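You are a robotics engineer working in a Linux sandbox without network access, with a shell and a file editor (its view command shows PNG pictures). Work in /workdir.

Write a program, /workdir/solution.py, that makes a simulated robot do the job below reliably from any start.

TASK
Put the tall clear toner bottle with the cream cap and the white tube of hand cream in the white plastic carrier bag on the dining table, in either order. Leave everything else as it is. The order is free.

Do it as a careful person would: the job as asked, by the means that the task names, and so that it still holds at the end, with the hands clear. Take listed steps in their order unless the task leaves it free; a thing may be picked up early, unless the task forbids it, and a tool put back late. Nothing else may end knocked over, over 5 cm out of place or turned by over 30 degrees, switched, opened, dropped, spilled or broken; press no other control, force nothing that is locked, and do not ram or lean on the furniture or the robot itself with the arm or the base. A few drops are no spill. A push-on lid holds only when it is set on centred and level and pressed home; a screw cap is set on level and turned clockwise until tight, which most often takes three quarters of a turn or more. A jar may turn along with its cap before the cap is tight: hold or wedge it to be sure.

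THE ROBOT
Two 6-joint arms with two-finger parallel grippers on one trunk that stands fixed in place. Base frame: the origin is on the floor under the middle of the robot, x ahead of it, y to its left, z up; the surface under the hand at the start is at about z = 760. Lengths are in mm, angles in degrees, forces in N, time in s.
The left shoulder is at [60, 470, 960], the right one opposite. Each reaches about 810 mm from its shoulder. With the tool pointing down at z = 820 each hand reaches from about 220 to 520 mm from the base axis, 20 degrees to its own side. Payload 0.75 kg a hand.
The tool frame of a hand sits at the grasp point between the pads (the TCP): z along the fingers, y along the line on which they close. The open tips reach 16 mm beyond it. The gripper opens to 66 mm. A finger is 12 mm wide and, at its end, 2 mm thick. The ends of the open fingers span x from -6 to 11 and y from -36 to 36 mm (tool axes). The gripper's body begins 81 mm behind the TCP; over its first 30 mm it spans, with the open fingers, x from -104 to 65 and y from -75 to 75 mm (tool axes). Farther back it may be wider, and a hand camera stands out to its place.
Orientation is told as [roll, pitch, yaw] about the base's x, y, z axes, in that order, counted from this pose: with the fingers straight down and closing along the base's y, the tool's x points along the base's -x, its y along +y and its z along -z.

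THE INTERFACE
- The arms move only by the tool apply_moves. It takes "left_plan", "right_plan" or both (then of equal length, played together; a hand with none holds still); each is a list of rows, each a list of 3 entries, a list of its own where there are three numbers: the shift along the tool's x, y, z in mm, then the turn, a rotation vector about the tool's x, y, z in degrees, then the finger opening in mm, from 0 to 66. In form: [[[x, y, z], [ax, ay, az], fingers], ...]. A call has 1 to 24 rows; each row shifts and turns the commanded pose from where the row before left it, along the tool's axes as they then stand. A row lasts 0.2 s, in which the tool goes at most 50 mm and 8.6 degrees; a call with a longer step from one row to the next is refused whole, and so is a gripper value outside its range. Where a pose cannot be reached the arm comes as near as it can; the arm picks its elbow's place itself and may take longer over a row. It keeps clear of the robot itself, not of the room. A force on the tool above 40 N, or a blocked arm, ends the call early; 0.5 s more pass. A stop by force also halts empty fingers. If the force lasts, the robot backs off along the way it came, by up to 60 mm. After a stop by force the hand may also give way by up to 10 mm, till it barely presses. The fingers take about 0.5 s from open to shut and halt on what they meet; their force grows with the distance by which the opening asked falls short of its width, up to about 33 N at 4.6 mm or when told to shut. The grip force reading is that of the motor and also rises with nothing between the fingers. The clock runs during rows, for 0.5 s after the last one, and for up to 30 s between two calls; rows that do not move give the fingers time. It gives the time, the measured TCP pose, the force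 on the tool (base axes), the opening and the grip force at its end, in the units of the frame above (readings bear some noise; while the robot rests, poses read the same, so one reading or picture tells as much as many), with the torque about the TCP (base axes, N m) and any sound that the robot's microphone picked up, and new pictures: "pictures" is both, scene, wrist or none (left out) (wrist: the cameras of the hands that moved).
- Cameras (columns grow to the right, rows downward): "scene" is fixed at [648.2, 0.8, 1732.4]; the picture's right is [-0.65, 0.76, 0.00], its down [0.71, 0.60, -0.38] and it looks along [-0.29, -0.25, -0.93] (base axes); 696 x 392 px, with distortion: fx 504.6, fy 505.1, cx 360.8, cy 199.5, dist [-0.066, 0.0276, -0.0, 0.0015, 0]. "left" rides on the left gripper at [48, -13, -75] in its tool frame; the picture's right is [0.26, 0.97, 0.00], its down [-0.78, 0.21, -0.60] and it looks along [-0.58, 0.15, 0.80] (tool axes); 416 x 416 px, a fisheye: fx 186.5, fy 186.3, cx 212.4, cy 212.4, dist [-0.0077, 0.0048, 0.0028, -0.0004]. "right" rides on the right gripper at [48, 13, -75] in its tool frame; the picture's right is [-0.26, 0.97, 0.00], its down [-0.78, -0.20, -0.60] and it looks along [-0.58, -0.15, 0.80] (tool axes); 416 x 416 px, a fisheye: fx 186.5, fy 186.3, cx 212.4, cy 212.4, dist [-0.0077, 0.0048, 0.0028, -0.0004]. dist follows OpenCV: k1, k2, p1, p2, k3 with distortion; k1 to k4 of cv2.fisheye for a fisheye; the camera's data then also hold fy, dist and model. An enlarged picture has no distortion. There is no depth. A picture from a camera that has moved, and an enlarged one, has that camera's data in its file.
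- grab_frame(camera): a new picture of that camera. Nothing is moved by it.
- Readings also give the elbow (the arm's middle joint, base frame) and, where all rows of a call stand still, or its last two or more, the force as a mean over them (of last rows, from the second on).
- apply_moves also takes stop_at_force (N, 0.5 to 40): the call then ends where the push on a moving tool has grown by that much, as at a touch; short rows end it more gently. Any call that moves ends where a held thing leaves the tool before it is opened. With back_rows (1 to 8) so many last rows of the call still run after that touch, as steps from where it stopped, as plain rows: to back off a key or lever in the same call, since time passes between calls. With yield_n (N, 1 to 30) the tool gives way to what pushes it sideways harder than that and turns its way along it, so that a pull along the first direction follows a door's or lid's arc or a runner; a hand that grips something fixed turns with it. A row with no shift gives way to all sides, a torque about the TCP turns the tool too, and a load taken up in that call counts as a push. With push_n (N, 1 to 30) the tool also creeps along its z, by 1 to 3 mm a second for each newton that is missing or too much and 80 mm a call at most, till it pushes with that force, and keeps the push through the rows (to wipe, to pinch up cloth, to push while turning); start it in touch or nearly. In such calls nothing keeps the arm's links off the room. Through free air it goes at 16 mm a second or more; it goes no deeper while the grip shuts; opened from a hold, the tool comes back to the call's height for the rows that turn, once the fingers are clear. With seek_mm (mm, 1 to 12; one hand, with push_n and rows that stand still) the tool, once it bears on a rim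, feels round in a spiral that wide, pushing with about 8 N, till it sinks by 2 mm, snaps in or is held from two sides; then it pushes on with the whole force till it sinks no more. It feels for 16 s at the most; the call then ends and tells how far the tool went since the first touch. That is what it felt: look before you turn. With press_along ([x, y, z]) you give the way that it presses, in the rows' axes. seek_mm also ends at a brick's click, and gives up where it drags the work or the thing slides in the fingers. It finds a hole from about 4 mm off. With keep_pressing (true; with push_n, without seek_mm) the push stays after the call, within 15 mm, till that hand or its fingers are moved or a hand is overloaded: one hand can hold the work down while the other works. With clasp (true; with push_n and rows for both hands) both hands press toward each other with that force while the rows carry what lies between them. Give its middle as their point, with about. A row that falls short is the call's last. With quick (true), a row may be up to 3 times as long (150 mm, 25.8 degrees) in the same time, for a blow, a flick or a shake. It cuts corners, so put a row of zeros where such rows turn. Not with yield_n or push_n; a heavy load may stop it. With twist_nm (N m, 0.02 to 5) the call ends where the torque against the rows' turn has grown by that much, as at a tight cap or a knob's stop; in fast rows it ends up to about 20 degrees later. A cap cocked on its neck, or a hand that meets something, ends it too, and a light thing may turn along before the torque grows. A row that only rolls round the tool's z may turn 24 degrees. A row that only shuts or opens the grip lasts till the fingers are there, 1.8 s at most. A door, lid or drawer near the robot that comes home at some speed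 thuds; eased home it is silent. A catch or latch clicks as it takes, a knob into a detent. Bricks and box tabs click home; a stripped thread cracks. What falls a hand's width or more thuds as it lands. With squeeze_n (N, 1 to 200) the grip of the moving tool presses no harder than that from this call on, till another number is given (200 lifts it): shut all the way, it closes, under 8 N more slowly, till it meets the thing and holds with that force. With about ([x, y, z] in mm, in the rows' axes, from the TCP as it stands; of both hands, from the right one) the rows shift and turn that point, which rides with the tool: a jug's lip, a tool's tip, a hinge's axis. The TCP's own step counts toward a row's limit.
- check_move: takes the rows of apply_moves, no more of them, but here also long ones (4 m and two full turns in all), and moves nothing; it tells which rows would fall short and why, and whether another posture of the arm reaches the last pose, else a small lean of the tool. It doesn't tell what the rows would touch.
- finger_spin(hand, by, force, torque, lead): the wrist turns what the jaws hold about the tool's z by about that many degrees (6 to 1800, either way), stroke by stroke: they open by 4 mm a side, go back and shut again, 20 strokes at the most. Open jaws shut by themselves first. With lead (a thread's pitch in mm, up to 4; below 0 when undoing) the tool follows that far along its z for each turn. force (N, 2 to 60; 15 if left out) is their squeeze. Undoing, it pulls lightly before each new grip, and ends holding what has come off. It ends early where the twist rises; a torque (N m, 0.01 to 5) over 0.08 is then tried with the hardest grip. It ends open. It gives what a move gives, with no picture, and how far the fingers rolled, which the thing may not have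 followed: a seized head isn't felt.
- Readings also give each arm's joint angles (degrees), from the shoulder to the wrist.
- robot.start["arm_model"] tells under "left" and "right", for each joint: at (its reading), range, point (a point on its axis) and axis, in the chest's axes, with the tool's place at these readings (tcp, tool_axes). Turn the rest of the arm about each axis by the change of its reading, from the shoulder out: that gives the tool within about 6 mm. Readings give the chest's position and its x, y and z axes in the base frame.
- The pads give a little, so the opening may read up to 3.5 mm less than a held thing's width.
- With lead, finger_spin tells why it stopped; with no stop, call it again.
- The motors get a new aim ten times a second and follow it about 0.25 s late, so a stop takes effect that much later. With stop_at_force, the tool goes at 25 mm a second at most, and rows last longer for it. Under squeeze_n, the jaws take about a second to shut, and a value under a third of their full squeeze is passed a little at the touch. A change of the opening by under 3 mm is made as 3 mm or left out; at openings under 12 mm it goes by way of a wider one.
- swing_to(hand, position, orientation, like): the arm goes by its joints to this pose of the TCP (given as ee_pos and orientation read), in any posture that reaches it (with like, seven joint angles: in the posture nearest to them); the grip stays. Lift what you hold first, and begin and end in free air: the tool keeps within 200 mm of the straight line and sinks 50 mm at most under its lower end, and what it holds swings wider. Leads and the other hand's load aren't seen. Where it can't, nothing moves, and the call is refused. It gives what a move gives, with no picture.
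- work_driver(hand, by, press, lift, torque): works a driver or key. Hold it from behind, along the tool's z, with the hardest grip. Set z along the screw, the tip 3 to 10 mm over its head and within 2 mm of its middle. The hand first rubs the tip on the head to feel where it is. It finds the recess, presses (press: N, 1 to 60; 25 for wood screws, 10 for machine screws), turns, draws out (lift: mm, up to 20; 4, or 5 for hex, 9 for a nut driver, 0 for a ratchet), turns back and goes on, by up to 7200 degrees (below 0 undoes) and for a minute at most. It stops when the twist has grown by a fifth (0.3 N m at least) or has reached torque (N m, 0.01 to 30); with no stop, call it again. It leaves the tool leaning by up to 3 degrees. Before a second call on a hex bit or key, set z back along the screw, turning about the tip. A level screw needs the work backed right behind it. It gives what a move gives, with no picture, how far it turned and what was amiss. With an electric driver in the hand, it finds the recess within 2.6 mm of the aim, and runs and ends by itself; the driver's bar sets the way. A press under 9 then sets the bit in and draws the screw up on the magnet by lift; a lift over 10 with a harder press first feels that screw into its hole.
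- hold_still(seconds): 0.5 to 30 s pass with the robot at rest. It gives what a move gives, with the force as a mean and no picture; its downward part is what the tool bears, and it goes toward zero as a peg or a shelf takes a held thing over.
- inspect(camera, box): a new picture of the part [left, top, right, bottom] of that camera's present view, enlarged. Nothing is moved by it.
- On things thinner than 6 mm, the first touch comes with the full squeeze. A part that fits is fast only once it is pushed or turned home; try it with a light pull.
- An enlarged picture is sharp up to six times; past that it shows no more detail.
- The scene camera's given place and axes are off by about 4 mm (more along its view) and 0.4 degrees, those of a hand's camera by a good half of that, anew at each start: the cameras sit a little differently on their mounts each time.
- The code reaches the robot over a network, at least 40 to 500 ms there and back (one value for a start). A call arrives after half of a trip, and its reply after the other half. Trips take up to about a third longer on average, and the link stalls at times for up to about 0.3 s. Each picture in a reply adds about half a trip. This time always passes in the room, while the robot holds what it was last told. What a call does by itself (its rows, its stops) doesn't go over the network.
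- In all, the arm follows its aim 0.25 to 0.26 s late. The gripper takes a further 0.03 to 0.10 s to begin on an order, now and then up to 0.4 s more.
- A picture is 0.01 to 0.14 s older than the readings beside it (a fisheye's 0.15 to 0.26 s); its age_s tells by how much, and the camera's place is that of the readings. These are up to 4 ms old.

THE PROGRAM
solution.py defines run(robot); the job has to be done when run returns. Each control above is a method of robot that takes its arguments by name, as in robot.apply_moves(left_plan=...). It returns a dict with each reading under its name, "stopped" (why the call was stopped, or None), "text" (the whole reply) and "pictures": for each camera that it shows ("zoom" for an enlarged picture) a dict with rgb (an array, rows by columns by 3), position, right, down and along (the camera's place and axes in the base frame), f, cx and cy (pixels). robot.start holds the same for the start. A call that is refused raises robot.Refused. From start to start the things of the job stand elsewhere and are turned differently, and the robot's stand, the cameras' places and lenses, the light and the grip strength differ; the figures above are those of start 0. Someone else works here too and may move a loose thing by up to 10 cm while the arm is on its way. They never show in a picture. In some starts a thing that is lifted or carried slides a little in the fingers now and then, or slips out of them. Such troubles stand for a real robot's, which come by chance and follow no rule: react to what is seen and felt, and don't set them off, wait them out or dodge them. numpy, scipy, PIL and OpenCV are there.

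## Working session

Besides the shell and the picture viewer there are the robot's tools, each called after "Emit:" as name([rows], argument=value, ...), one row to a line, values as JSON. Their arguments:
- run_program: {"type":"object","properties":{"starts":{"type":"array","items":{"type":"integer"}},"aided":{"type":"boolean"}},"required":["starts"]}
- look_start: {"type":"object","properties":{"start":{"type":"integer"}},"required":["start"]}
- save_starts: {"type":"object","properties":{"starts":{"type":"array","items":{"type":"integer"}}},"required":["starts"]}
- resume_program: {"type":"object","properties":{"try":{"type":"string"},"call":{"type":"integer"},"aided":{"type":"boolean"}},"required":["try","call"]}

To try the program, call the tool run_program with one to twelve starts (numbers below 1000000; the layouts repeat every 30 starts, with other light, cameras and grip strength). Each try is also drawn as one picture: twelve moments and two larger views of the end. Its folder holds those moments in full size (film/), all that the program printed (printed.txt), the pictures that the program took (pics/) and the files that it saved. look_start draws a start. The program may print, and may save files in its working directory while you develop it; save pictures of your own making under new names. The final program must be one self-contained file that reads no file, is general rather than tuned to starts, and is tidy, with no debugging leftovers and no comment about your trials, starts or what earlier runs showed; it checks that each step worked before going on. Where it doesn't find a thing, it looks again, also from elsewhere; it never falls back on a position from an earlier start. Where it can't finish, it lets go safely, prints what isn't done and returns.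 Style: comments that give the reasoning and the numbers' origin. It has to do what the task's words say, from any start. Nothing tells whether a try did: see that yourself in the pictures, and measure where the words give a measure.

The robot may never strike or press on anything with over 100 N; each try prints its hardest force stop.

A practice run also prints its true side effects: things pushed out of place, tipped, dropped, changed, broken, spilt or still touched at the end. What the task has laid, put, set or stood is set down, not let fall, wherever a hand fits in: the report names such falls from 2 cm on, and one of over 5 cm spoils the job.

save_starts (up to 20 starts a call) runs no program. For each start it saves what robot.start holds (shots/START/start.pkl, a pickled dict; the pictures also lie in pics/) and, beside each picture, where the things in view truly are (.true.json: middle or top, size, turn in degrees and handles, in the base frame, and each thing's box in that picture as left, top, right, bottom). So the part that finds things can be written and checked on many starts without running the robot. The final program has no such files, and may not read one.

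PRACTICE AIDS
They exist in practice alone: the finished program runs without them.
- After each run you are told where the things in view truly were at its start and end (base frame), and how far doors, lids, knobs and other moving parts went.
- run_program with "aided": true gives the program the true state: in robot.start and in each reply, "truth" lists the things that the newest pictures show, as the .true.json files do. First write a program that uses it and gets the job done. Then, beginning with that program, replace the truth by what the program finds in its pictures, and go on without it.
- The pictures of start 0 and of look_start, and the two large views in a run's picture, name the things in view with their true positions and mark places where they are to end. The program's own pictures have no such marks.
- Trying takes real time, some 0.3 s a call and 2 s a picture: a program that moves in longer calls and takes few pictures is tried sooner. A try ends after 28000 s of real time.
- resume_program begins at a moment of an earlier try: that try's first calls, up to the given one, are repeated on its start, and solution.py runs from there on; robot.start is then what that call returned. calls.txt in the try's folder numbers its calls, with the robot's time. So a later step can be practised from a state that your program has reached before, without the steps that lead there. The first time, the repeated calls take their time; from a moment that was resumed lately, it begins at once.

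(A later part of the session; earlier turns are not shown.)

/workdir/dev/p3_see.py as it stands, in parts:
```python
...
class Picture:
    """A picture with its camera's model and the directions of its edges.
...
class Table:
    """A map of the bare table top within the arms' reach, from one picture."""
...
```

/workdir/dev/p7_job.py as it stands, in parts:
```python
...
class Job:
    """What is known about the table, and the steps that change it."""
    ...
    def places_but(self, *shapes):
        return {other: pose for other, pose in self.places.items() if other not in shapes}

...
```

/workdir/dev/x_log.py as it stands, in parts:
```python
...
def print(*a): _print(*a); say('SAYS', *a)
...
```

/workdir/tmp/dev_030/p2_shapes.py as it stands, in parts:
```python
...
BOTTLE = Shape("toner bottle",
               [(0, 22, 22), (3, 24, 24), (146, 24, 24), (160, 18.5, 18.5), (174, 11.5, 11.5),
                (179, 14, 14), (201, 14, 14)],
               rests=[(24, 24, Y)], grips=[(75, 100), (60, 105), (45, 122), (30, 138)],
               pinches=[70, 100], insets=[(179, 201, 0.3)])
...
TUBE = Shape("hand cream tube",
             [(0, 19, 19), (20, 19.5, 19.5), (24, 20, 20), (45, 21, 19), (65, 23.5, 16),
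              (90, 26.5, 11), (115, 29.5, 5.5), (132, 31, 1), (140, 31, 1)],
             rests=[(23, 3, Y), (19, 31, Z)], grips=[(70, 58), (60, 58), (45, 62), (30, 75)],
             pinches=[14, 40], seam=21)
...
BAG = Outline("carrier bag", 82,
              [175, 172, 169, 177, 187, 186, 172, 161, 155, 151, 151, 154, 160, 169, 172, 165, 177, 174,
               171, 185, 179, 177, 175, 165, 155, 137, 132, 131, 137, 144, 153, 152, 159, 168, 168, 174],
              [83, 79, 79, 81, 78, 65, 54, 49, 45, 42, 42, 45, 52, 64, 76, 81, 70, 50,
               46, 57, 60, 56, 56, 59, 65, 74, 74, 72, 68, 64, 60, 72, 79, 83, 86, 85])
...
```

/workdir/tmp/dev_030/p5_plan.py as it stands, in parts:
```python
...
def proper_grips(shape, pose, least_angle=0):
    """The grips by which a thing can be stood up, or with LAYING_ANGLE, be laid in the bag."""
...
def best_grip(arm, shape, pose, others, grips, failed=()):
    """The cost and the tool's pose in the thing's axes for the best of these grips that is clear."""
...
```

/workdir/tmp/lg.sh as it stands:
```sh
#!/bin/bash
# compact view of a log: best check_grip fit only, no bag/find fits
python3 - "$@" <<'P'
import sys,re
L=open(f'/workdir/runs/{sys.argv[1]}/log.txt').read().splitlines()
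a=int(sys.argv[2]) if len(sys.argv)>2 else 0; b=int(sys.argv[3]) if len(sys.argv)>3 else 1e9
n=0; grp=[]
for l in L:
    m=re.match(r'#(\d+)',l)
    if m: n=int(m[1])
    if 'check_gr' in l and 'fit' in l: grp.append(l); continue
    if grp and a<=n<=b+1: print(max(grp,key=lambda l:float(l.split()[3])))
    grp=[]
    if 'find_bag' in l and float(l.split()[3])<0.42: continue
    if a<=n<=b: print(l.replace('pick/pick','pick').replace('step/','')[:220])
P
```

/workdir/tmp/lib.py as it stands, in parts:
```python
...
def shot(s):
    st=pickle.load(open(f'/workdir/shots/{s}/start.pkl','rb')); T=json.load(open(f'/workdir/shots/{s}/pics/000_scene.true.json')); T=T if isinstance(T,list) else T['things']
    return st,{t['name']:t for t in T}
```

Emit:
run_program(starts=[660,661,664,671,677,680], aided=true)

```text
start 660: the program ran to its end; ended at 299 s after 238 calls; force stops 0; side effects: none; picture: runs/036_start660/film.png
truly, at the start (base frame, mm): toner bottle middle [396.0, -16.0, 859.0], turned 67.0 degrees; plastic carrier bag middle [644.0, -298.0, 806.0]; hand cream tube middle [424.0, -142.0, 830.0], turned -74.0 degrees; toner bottle cap middle [396.0, -16.0, 953.0], turned 67.0 degrees
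truly, at the end (base frame, mm): toner bottle middle [623.0, -261.0, 784.0], turned 17.0 degrees; plastic carrier bag middle [641.0, -293.0, 797.0]; hand cream tube middle [571.0, -271.0, 773.0], turned -170.0 degrees
truly, parts that move: wipe pack lid turns from 0 (shut) to 160 (open) degrees: -0 at the start, -0 to -0 on the way, -0 at the end
Looking again, because the hand cream tube has been moved.
The toner bottle is in the bag.
The hand cream tube is in the bag.

start 661: the program ran to its end; ended at 238 s after 191 calls; force stops 0; side effects: none; picture: runs/036_start661/film.png
truly, at the start (base frame, mm): toner bottle middle [308.0, 142.0, 859.0], turned -25.0 degrees; plastic carrier bag middle [644.0, -248.0, 806.0]; hand cream tube middle [427.0, 162.0, 830.0], turned 10.0 degrees; toner bottle cap middle [308.0, 142.0, 953.0], turned -25.0 degrees
truly, at the end (base frame, mm): toner bottle middle [617.0, -199.0, 784.0], turned -162.0 degrees; plastic carrier bag middle [631.0, -242.0, 792.0]; hand cream tube middle [558.0, -234.0, 773.0], turned -179.0 degrees
truly, parts that move: wipe pack lid turns from 0 (shut) to 160 (open) degrees: -0 at the start, -0 to -0 on the way, -0 at the end
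The toner bottle is in the bag.
The hand cream tube is in the bag.

start 664: the program ran to its end; ended at 367 s after 470 calls; force stops 0; side effects: none; picture: runs/036_start664/film.png
truly, at the start (base frame, mm): toner bottle middle [558.0, -20.0, 859.0], turned -4.0 degrees; plastic carrier bag middle [694.0, -247.0, 806.0]; hand cream tube middle [452.0, 84.0, 830.0], turned -89.0 degrees; toner bottle cap middle [558.0, -20.0, 953.0], turned -4.0 degrees
truly, at the end (base frame, mm): toner bottle middle [609.0, -102.0, 784.0], turned 25.0 degrees; plastic carrier bag middle [693.0, -258.0, 787.0]; hand cream tube middle [611.0, -245.0, 773.0], turned -164.0 degrees
Looking again, because no hand has a clear grip on the toner bottle.
Looking again, because no hand has a clear grip on the toner bottle.
Looking again, because no hand has a clear grip on the toner bottle.
Looking again, because no hand has a clear grip on the toner bottle.
Looking again, because no hand has a clear grip on the toner bottle.
Looking again, because no hand has a clear grip on the toner bottle.
Looking again, because no hand has a clear grip on the toner bottle.
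Looking again, because no hand has a clear grip on the toner bottle.
Looking again, because no hand has a clear grip on the toner bottle.
Looking again, because no hand has a clear grip on the toner bottle.
Looking again, because no hand has a clear grip on the toner bottle.
Looking again, because no hand has a clear grip on the toner bottle.
Looking again, because no hand has a clear grip on the toner bottle.
Looking again, because no hand has a clear grip on the toner bottle.
Looking again, because no hand has a clear grip on the toner bottle.
Looking again, because no hand has a clear grip on the toner bottle.
Looking again, because no hand has a clear grip on the toner bottle.
Looking again, because no hand has a clear grip on the toner bottle.
Looking again, because no hand has a clear grip on the toner bottle.
The toner bottle is NOT in the bag.
The hand cream tube is in the bag.

start 671: the program ran to its end; ended at 352 s after 251 calls; force stops 0; side effects: none; picture: runs/036_start671/film.png
truly, at the start (base frame, mm): toner bottle middle [242.0, 140.0, 859.0], turned 87.0 degrees; plastic carrier bag middle [644.0, -247.0, 806.0]; hand cream tube middle [357.0, 240.0, 830.0], turned -37.0 degrees; toner bottle cap middle [242.0, 140.0, 953.0], turned 87.0 degrees
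truly, at the end (base frame, mm): toner bottle middle [620.0, -210.0, 784.0], turned -166.0 degrees; plastic carrier bag middle [632.0, -238.0, 800.0]; hand cream tube middle [560.0, -213.0, 785.0], turned -23.0 degrees
truly, parts that move: wipe pack lid turns from 0 (shut) to 160 (open) degrees: -0 at the start, -0 to -0 on the way, -0 at the end
The toner bottle is in the bag.
The hand cream tube is in the bag.

start 677: the program ran to its end; ended at 1352 s after 1415 calls; force stops 0; side effects: none; picture: runs/036_start677/film.png
truly, at the start (base frame, mm): toner bottle middle [219.0, 11.0, 859.0], turned -85.0 degrees; plastic carrier bag middle [644.0, -297.0, 806.0]; hand cream tube middle [532.0, 81.0, 830.0], turned -93.0 degrees; toner bottle cap middle [219.0, 11.0, 953.0], turned -85.0 degrees
truly, at the end (base frame, mm): toner bottle middle [219.0, 11.0, 859.0], turned -85.0 degrees; plastic carrier bag middle [642.0, -294.0, 799.0]; hand cream tube middle [562.0, -288.0, 785.0], turned 161.0 degrees
Looking again, because the hand cream tube has been moved.
Looking again, because the hand cream tube has slipped in the fingers.
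Looking again, because the toner bottle is not to be seen.
Looking again, because the toner bottle is not to be seen.
Looking again, because the toner bottle is not to be seen.
Looking again, because the toner bottle is not to be seen.
Looking again, because the toner bottle is not to be seen.
Looking again, because the toner bottle is not to be seen.
Looking again, because the toner bottle is not to be seen.
Looking again, because the toner bottle is not to be seen.
Looking again, because the toner bottle is not to be seen.
Looking again, because the toner bottle is not to be seen.
Looking again, because the toner bottle is not to be seen.
Looking again, because the toner bottle is not to be seen.
Looking again, because the toner bottle is not to be seen.
Looking again, because the toner bottle is not to be seen.
Looking again, because the toner bottle is not to be seen.
Looking again, because the toner bottle is not to be seen.
Looking again, because the toner bottle is not to be seen.
The toner bottle is NOT in the bag.
The hand cream tube is in the bag.

start 680: the program ran to its end; ended at 667 s after 486 calls; force stops 0; side effects: none; picture: runs/036_start680/film.png
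truly, at the start (base frame, mm): toner bottle middle [389.0, 298.0, 859.0], turned 148.0 degrees; plastic carrier bag middle [644.0, -198.0, 806.0]; hand cream tube middle [527.0, 289.0, 830.0], turned -144.0 degrees; toner bottle cap middle [389.0, 298.0, 953.0], turned 148.0 degrees
truly, at the end (base frame, mm): toner bottle middle [607.0, -166.0, 784.0], turned 11.0 degrees; plastic carrier bag middle [618.0, -198.0, 795.0]; hand cream tube middle [555.0, -178.0, 773.0], turned 2.0 degrees
truly, parts that move: wipe pack lid turns from 0 (shut) to 160 (open) degrees: -0 at the start, -0 to -0 on the way, -0 at the end
Looking again, because the toner bottle has been moved.
Looking again, because the hand cream tube has been moved.
The toner bottle is in the bag.
The hand cream tube is in the bag.
```

```bash
cd /workdir; bash tmp/lg.sh 036_start664 | awk '!($1=="fit" && $4<0.45 && $2 ~ /search/)' | cut -c1-170 | head -130
```

```text
#1 t3 park/travel l11 w65.9 [384 366 1110] d[-114 -261 -3] F21 ton[558 -20 859]t0 han[452 84 830]t0 pla[694 -247 806]
#2 t5 park/travel l10 w65.9 [303 562 1094] d[78 -195 21] F16
#3 t8 park/travel r11 w65.9 [362 -432 1098] d[-63 243 -6] F17
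#4 t10 park/travel r7 w65.9 [303 -559 1096] d[55 125 6] F16
     fit search/find_bag car 0.77 moved [-1 -1 0] err [-5 -4 0]
     fit search/find_bag car 0.51 moved [-29 -1 0] err [2 11 0]
#8 t22 survey/travel r11 w65.9 [507 -308 1046] d[-207 -252 53] F21
#9 t23 survey/travel r1 w65.9 [512 -273 1036] d[-2 -33 10] F22
     fit search/find_on_ ton 0.51 moved [2 -2 0] err [-91 223 -76] at [467 203] ly col 0.18
     fit search/find_on_ ton 0.57 moved [3 1 -12] err [-89 223 -88] at [469 203] ly col 0.18
     fit search/find_on_ ton 0.47 moved [-2 0 0] err [-85 220 -76] at [473 200] ly col 0.20
     fit search/find_on_ ton 0.49 moved [-2 4 -5] err [-87 224 -82] at [471 204] ly col 0.20
     fit search/find_on_ ton 0.51 moved [-1 -5 1] err [-86 216 -76] at [472 196] ly col 0.20
     fit search/find_on_ ton 0.67 moved [4 5 0] err [21 380 -76] at [579 360] ly col 0.00
     fit search/find_on_ ton 0.69 moved [-2 5 1] err [20 385 -75] at [578 365] ly col 0.00
     fit search/find_on_ han 0.45 moved [4 0 -3] err [196 -171 -3] at [648 -87] up col 0.17
     fit search/find_on_ han 0.52 moved [-4 -7 -12] err [104 -93 -12] at [556 -9] up col 0.20
     fit search/find_on_ han 0.53 moved [-3 -15 0] err [20 11 0] at [472 95] up col 0.20
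     fit search/find_on_ han 0.56 moved [1 5 -5] err [21 16 -5] at [473 100] up col 0.20
     fit search/find_on_ han 0.45 moved [2 -2 -1] err [85 -456 -1] at [537 -372] up col 0.00
     fit search/find_on_ han 0.49 moved [0 -2 2] err [4 139 -43] at [456 223] ly col 0.08
     fit search/find_on_ han 0.62 moved [-2 -10 0] err [21 91 -45] at [473 175] ly col 0.20
     fit search/find_on_ han 0.66 moved [1 -3 -1] err [22 89 -46] at [474 173] ly col 0.20
     fit search/find_on_ han 0.47 moved [-4 -9 0] err [4 148 -45] at [456 232] ly col 0.07
     fit search/find_on_ han 0.48 moved [0 -3 0] err [4 144 -45] at [456 228] ly col 0.07
#41 t50 park/travel r11 w65.9 [333 -550 1094] d[183 280 -58] F16
#42 t51 park/travel r1 w65.9 [305 -560 1095] d[21 11 5] F16
#43 t54 survey/travel r11 w65.9 [440 -316 1077] d[-140 -244 23] F19
#44 t56 survey/travel r7 w65.9 [387 -91 1038] d[57 -222 37] F24
     fit search/find_on_ ton 0.61 moved [11 8 -10] err [-9 -10 -10] at [549 -30] up col 0.20
     fit search/find_on_ ton 0.46 moved [2 3 -8] err [-70 172 -85] at [488 152] ly col 0.19
     fit search/find_on_ han 0.56 moved [10 4 0] err [-7 0 0] at [445 84] up col 0.20
     fit search/find_on_ han 0.80 moved [2 -3 2] err [-4 -4 2] at [448 80] up col 0.20
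     fit search/find_on_ han 0.46 moved [0 1 -3] err [11 29 -3] at [463 113] up col 0.17
     fit search/find_on_ han 0.46 moved [1 0 4] err [-219 -157 4] at [233 -73] up col 0.07
     fit search/find_on_ han 0.54 moved [5 -1 0] err [13 45 -45] at [465 129] ly col 0.20
     fit search/find_on_ han 0.57 moved [0 1 -5] err [13 46 -50] at [465 130] ly col 0.20
     fit search/find_on_ han 0.48 moved [-1 -1 -1] err [13 95 -46] at [465 179] ly col 0.02
#76 t82 park/travel r11 w65.9 [419 -426 1086] d[-30 340 -51] F18
#77 t84 park/travel r7 w65.9 [305 -561 1095] d[108 132 -2] F15
#78 t87 survey/travel l11 w65.9 [395 341 1054] d[-95 220 46] F16
#79 t88 survey/travel l4 w65.9 [378 234 1038] d[22 103 16] F16
     fit search/find_on_ ton 0.47 moved [-4 6 5] err [115 153 5] at [673 133] up col 0.20
#96 t101 park/travel l11 w65.9 [357 498 1080] d[24 -269 -44] F16
#97 t102 park/travel l4 w65.9 [303 563 1094] d[50 -65 -7] F16
SURVEY [('han', '[-238 339 70]')] bag [689 -251 760] yaw 1 todo ['ton', 'han']
PICK right hand cream tube [445 84 760] standing angle 70 h 57 across 75 q [55 53 82 0 -24 0] cost 0.08
#99 t105 take_bea/travel r11 w65.9 [553 -299 1068] d[-254 -260 32] F20
     fit calibrat/confirm_ car 0.72 moved [1 1 0] err [-4 -3 0]
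     fit calibrat/confirm_ car 0.73 moved [1 1 0] err [-4 -3 0]
     fit calibrat/sight car 0.71 moved [-4 12 -3] err [-9 8 -3]
     cal right [ 1.  -0.1  0.  -3.  -0.1 -0.3] [ 0.9 -1.6  0.1]
#102 t109 take_bea/travel r11 w65.9 [333 -122 1033] d[222 -174 36] F17
#103 t110 take_bea/travel r1 w65.9 [309 -117 1030] d[21 -6 10] F17
     fit calibrat/confirm_ han 0.48 moved [1 -3 0] err [-5 -4 0]
     fit calibrat/confirm_ han 0.87 moved [2 -3 0] err [-5 -3 0]
     fit calibrat/sight han 0.65 moved [1 -17 -5] err [-6 -18 -5]
     cal right [ 1.6 -0.1 -0.2 -4.9 -0.6 -0.2] [-5.4  4.9  0.4]
#106 t114 approach/travel r11 w65.9 [385 4 899] d[-99 -103 140] F16
#107 t115 approach/travel r3 w65.9 [396 16 849] d[-12 -9 47] F15
     fit calibrat/confirm_ han 0.48 moved [2 -3 0] err [-5 -3 0]
     fit calibrat/confirm_ han 0.86 moved [2 -3 0] err [-5 -3 0]
     fit calibrat/sight han 0.54 moved [-2 7 -1] err [-8 7 -1]
     cal right [ 1.3 -0.  -0.1 -4.2 -0.8 -0.3] [-7.   3.5  0.4]
#110 t117 pick/approach r2 w65.9 [413 34 842] d[-12 -21 6] F18
#111 t118 pick/approach r1 w65.9 [410 36 840] d[2 0 -2] F19
     fit approach/sight han 0.65 moved [0 0 1] err [-6 2 0]
#113 t119 pick/approach r2 w65.9 [423 54 832] d[-13 -17 4] F20
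     fit approach/sight han 0.61 moved [4 -1 1] err [-3 1 1]
#115 t121 pick/approach r4 w65.9 [446 90 816] d[-24 -34 12] F21
#116 t122 pick/approach r1 w65.9 [448 89 817] d[-1 1 -3] F22
#117 t123 bag_it/pick r3 w36.7 [449 89 817] d[1 0 -2] F14 han[453 84 830]t0
#118 t124 pick/withdraw r3 w36.7 [448 87 831] d[2 1 -17] F25 han[452 82 845]t2
#119 t125 pick/withdraw r2 w36.7 [449 90 857] d[0 -1 -1] F25 han[452 85 870]t0
     fit pick/check_gr han 0.57 moved [-1 -1 -2] s 54 off [2 -1 -5] ang 19 err [-5 0 3]
#121 t130 lay_in_b/carry_to r11 w36.2 [533 -11 910] d[-74 98 -28] F10 ton[570 -38 860]t12 han[542 -14 921]t28
#122 t133 lay_in_b/carry_to r11 w36.2 [581 -206 980] d[-35 189 -38] F11 ton[606 -117 784]t90 han[590 -215 988]t50 pla[707 -259 795]
#123 t135 lay_in_b/carry_to r10 w36.2 [617 -282 927] d[-33 73 79] F27 han[622 -293 935]t54 pla[707 -259 794]
     fit carry_to/check_gr han 0.52 moved [-3 0 2] s 54 off [1 -1 -2] ang 18 err [-5 -1 4]
     fit lay_in_b/confirm_ car 0.27 moved [7 -8 0] err [-11 0 0]
     fit lay_in_b/confirm_ car 0.37 moved [23 -9 0] err [5 0 0]
#126 t140 bag_it/lay_in_b r7 w36.2 [623 -275 840] d[0 -8 88] F7 han[627 -285 847]t53 pla[709 -257 794]
#127 t140 bag_it/lay_in_b r1 w36.2 [619 -273 830] d[5 -2 7] F14 han[623 -283 838]t53 pla[711 -256 794]
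#128 t141 bag_it/lay_in_b r1 w36.2 [617 -273 829] d[4 0 5] F12 han[621 -283 837]t53
#129 t143 bag_it/lay_in_b r3 w36.2 [614 -247 833] d[5 -28 6] F13 han[618 -259 838]t62 pla[707 -258 793]
#130 t144 bag_it/lay_in_b r1 w36.2 [616 -247 829] d[2 -1 5] F9 han[621 -259 835]t63 pla[707 -259 793]
#131 t144 bag_it/lay_in_b r1 w36.2 [615 -248 824] d[3 -2 2] F8 han[620 -260 830]t63
#132 t146 bag_it/lay_in_b r3 w36.2 [610 -225 811] d[4 -26 8] F8 ton[608 -104 784]t90 han[615 -239 815]t73 pla[700 -253 791]
#133 t147 bag_it/lay_in_b r4 w36.2 [610 -223 783] d[-3 -5 19] F6 ton[610 -101 784]t90 han[616 -237 785]t87 pla[693 -257 787]
#134 t148 lay_in_b/let_go r3 w50.8 [612 -222 786] d[-3 -4 -8] F15 ton[608 -102 784]t90 han[612 -239 781]t89 pla[688 -261 787]
#135 t150 let_go/withdraw r2 w51.0 [609 -224 791] d[1 -2 -13] F22 ton[607 -103 784]t90 han[611 -240 780]t90 pla[686 -262 786]
#136 t151 let_go/withdraw r2 w51.0 [616 -221 802] d[-3 -3 -5] F21 ton[612 -100 784]t90 han[622 -238 783]t87 pla[693 -258 786]
#137 t152 let_go/withdraw r3 w51.0 [600 -236 819] d[20 16 -7] F29 ton[610 -101 784]t90 han[611 -245 773]t98 pla[693 -257 787]
#138 t153 let_go/withdraw r1 w51.0 [601 -240 829] d[4 2 10] F28 ton[609 -102 784]t90 pla[693 -258 787]
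#139 t154 let_go/withdraw r5 w51.0 [594 -260 886] d[12 17 -36] F21
#140 t157 park/travel r11 w51.0 [525 -360 1071] d[72 94 -166] F24
#141 t160 park/travel r11 w51.0 [399 -508 1096] d[119 142 -11] F16
#142 t162 park/travel r7 w51.0 [296 -556 1096] d[97 47 9] F15
     fit search/find_bag car 0.48 moved [0 1 0] err [17 9 0]
     fit search/find_on_ han 0.73 moved [1 -3 0] err [-5 -2 0] at [606 -247] ly col 0.20
SURVEY [('han', '[-96 8 13]'), ('ton', '[-81 99 24]')] bag [701 -260 760] yaw -3 todo ['ton']
SAYS Looking again, because no hand has a clear grip on the toner bottle.
     fit search/find_bag car 0.47 moved [-1 0 0] err [16 8 0]
     fit search/find_on_ ton 0.73 moved [1 -1 0] err [-4 -3 0] at [606 -106] ly col 0.20
     fit search/find_on_ ton 0.47 moved [0 -1 0] err [-4 -2 0] at [605 -106] ly col 0.20
     fit search/find_on_ han 0.73 moved [1 -3 -1] err [-5 -3 -1] at [606 -248] ly col 0.20
SURVEY [('ton', '[-104 149 24]'), ('han', '[-96 7 12]')] bag [701 -260 760] yaw -3 todo ['ton']
SAYS Looking again, because no hand has a clear grip on the toner bottle.
     fit search/find_bag car 0.46 moved [0 0 0] err [17 8 0]
     fit search/find_bag car 0.46 moved [0 -1 0] err [8 -3 0]
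     fit search/find_on_ ton 0.72 moved [1 -1 0] err [-4 -3 0] at [606 -106] ly col 0.20
     fit search/find_on_ ton 0.47 moved [1 -1 0] err [-4 -2 0] at [606 -106] ly col 0.20
     fit search/find_on_ han 0.73 moved [1 -3 -1] err [-5 -3 0] at [606 -248] ly col 0.20
SURVEY [('ton', '[-104 149 24]'), ('han', '[-96 7 13]')] bag [701 -261 760] yaw -3 todo ['ton']
SAYS Looking again, because no hand has a clear grip on the toner bottle.
     fit search/find_bag car 0.47 moved [0 0 0] err [17 8 0]
     fit search/find_bag car 0.45 moved [0 1 0] err [8 -2 0]
     fit search/find_on_ ton 0.72 moved [1 -1 0] err [-4 -3 0] at [606 -106] ly col 0.20
     fit search/find_on_ ton 0.47 moved [0 4 0] err [-4 -2 0] at [605 -106] ly col 0.20
     fit search/find_on_ han 0.74 moved [1 -4 -1] err [-5 -3 -1] at [606 -248] ly col 0.20
SURVEY [('ton', '[-104 149 24]'), ('han', '[-95 7 12]')] bag [701 -260 760] yaw -3 todo ['ton']
SAYS Looking again, because no hand has a clear grip on the toner bottle.
     fit search/find_bag car 0.48 moved [-1 1 0] err [16 9 0]
     fit search/find_on_ ton 0.73 moved [1 -1 0] err [-4 -3 0] at [606 -106] ly col 0.20
     fit search/find_on_ ton 0.48 moved [0 0 0] err [-4 -2 0] at [605 -105] ly col 0.20
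     fit search/find_on_ han 0.74 moved [1 -3 -1] err [-5 -2 -1] at [606 -247] ly col 0.20
SURVEY [('ton', '[-103 149 24]'), ('han', '[-95 8 12]')] bag [701 -260 760] yaw -3 todo ['ton']
SAYS Looking again, because no hand has a clear grip on the toner bottle.
     fit search/find_bag car 0.46 moved [0 0 0] err [17 8 0]
     fit search/find_on_ ton 0.73 moved [1 -1 0] err [-4 -3 0] at [606 -106] ly col 0.20
```

View /workdir/runs/036_start664/film.png

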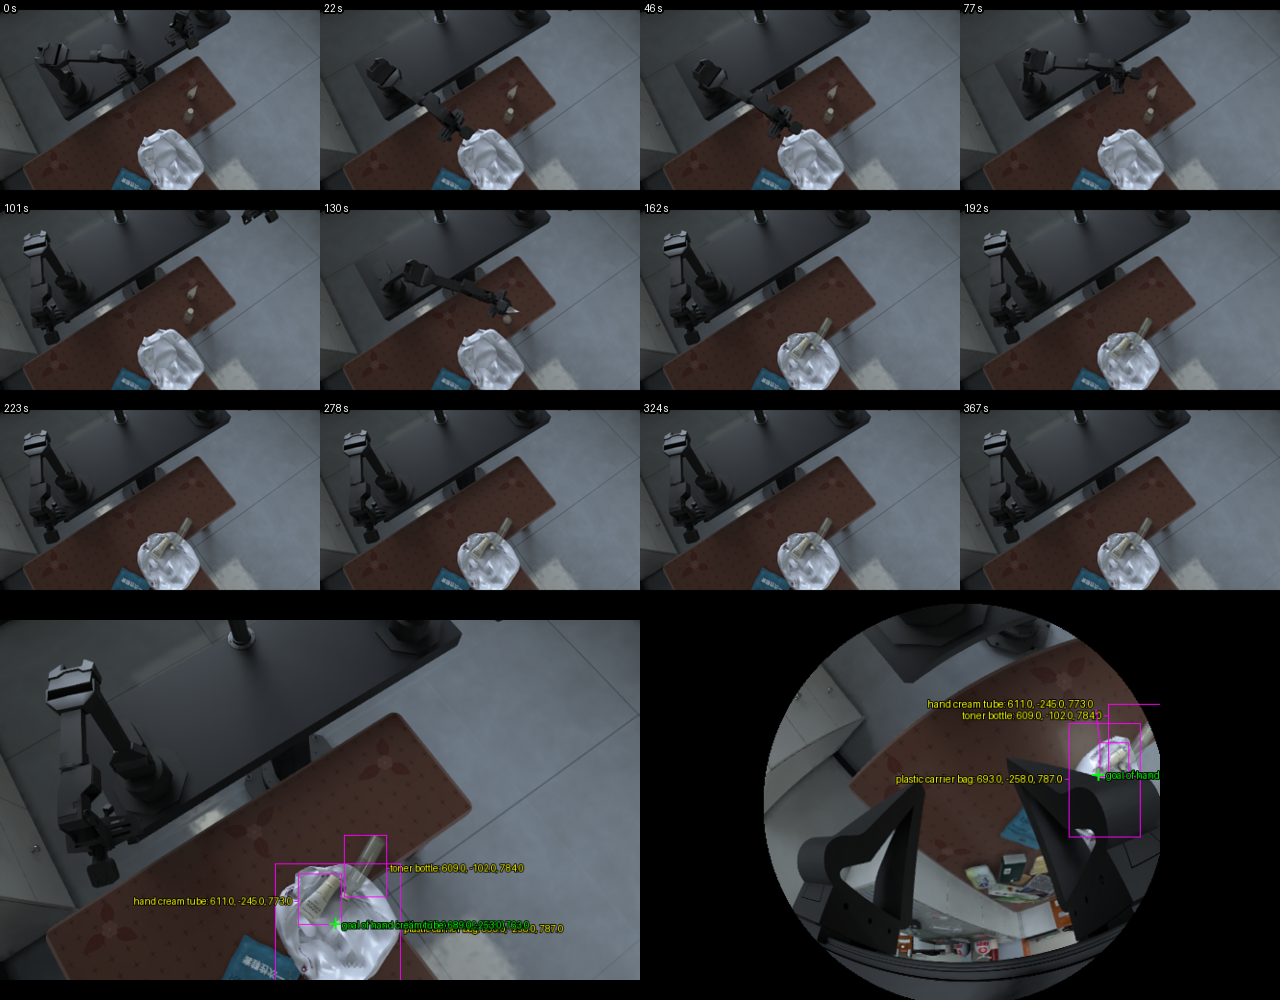

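```bash
cd /workdir; cat > tmp/d8.py <<'P'
exec(open('/workdir/tmp/lib.py').read())
L=pickle.load(open('/workdir/runs/036_start664/log.pkl','rb'))
fs=[f for f in L['fits'] if 'search' in f[0]]
bot=[f for f in fs if f[1]==BOTTLE.name and f[6]>.7][-1][7]; tube=[f for f in fs if f[1]==TUBE.name and f[6]>.7][-1][7]; bag=L['bags'][-1][2]
print(bot, tube[:3,3])
st,T=shot(4)
class R: start=st
job=Job(R); job.places={BAG:bag,BOTTLE:bot,TUBE:tube}; job.to_do=[BOTTLE]
job.table=Table(Picture(L['bags'][-1][1],.7))
for arm in (job.right,job.left):
    for name,grips in (('proper',proper_grips(BOTTLE,bot)),('pinch',BOTTLE.pinches)):
        for oth in (job.places_but(BOTTLE),job.places_but(BOTTLE,BAG),{}):
            c,g=best_grip(arm,BOTTLE,bot,oth,grips); print(arm.side,name,len(oth),c, None if g is None else (np.degrees(np.arccos(-g[2,2])).round(),g[2,3].round()))
P
python3 tmp/d8.py
```

```text
[[  0.9   0.    0.4 562.9]
 [  0.4   0.   -0.9 -15.6]
 [  0.    1.    0.  784. ]
 [  0.    0.    0.    1. ]] [ 587.1 -181.2  783. ]
right proper 2 inf None
right proper 1 inf None
right proper 0 inf None
right pinch 2 inf None
right pinch 1 inf None
right pinch 0 inf None
left proper 2 inf None
left proper 1 inf None
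left proper 0 inf None
left pinch 2 inf None
left pinch 1 inf None
left pinch 0 inf None
```

```bash
cd /workdir; ls dev tmp | head -100; wc -l dev/p*.py; cat dev/mk.sh; ls runs | tail -20
```

```text
dev:
core0.py
mk.sh
p1_geometry.py
p2_shapes.py
p3_see.py
p4_arm.py
p5_plan.py
p6_bag.py
p7_job.py
x_blind.py
x_collect.py
x_drop.py
x_drop2.py
x_exp.py
x_log.py
x_swing.py

tmp:
V.pkl
a.png
b.png
bag.png
bag1.py
bag2.py
bagC.npy
bagC2.npy
bottle.png
c1.py
c2.py
d1.pkl
d1.py
d2.py
d3.py
d4.py
d5.pkl
d5.py
d6.pkl
d6.py
d7.py
d8.py
dev_029
dev_030
dev_before_turn
e1.py
e2.py
e3.py
e4.py
e5.py
e6.py
e7.py
e_astray.py
e_search.py
e_tidy.py
e_view.py
ed.py
ends.png
ends.py
f1.py
f2.py
g1.py
g10.py
g10a.out
g10b.out
g2.py
g3.py
g4.out
g4.py
g5.py
g6.py
g7.py
g8.py
g9.py
g9a.out
g9b.out
g9c.out
g9d.out
inb.pkl
inhand.pkl
int.pkl
kin0.py
lg.sh
lib.py
lq.sh
m1.py
mont.py
mouth.png
ov.py
ov0.png
ov1.png
ov2.png
ov3.png
prof.py
s1.out
s1.py
slip.py
t1.py
t10.py
t11.py
t12.py
   96 dev/p1_geometry.py
  146 dev/p2_shapes.py
  214 dev/p3_see.py
  212 dev/p4_arm.py
  159 dev/p5_plan.py
   36 dev/p6_bag.py
  481 dev/p7_job.py
 1344 total
#!/bin/bash
cd /workdir/dev; cat p[1-7]_*.py $1 > ../solution.py; python3 -m py_compile ../solution.py
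034_start600
034_start604
034_start606
034_start611
034_start612
034_start617
034_start620
034_start622
034_start626
034_start629
035_start528
035_start531
035_start533
035_start620
036_start660
036_start661
036_start664
036_start671
036_start677
036_start680
```

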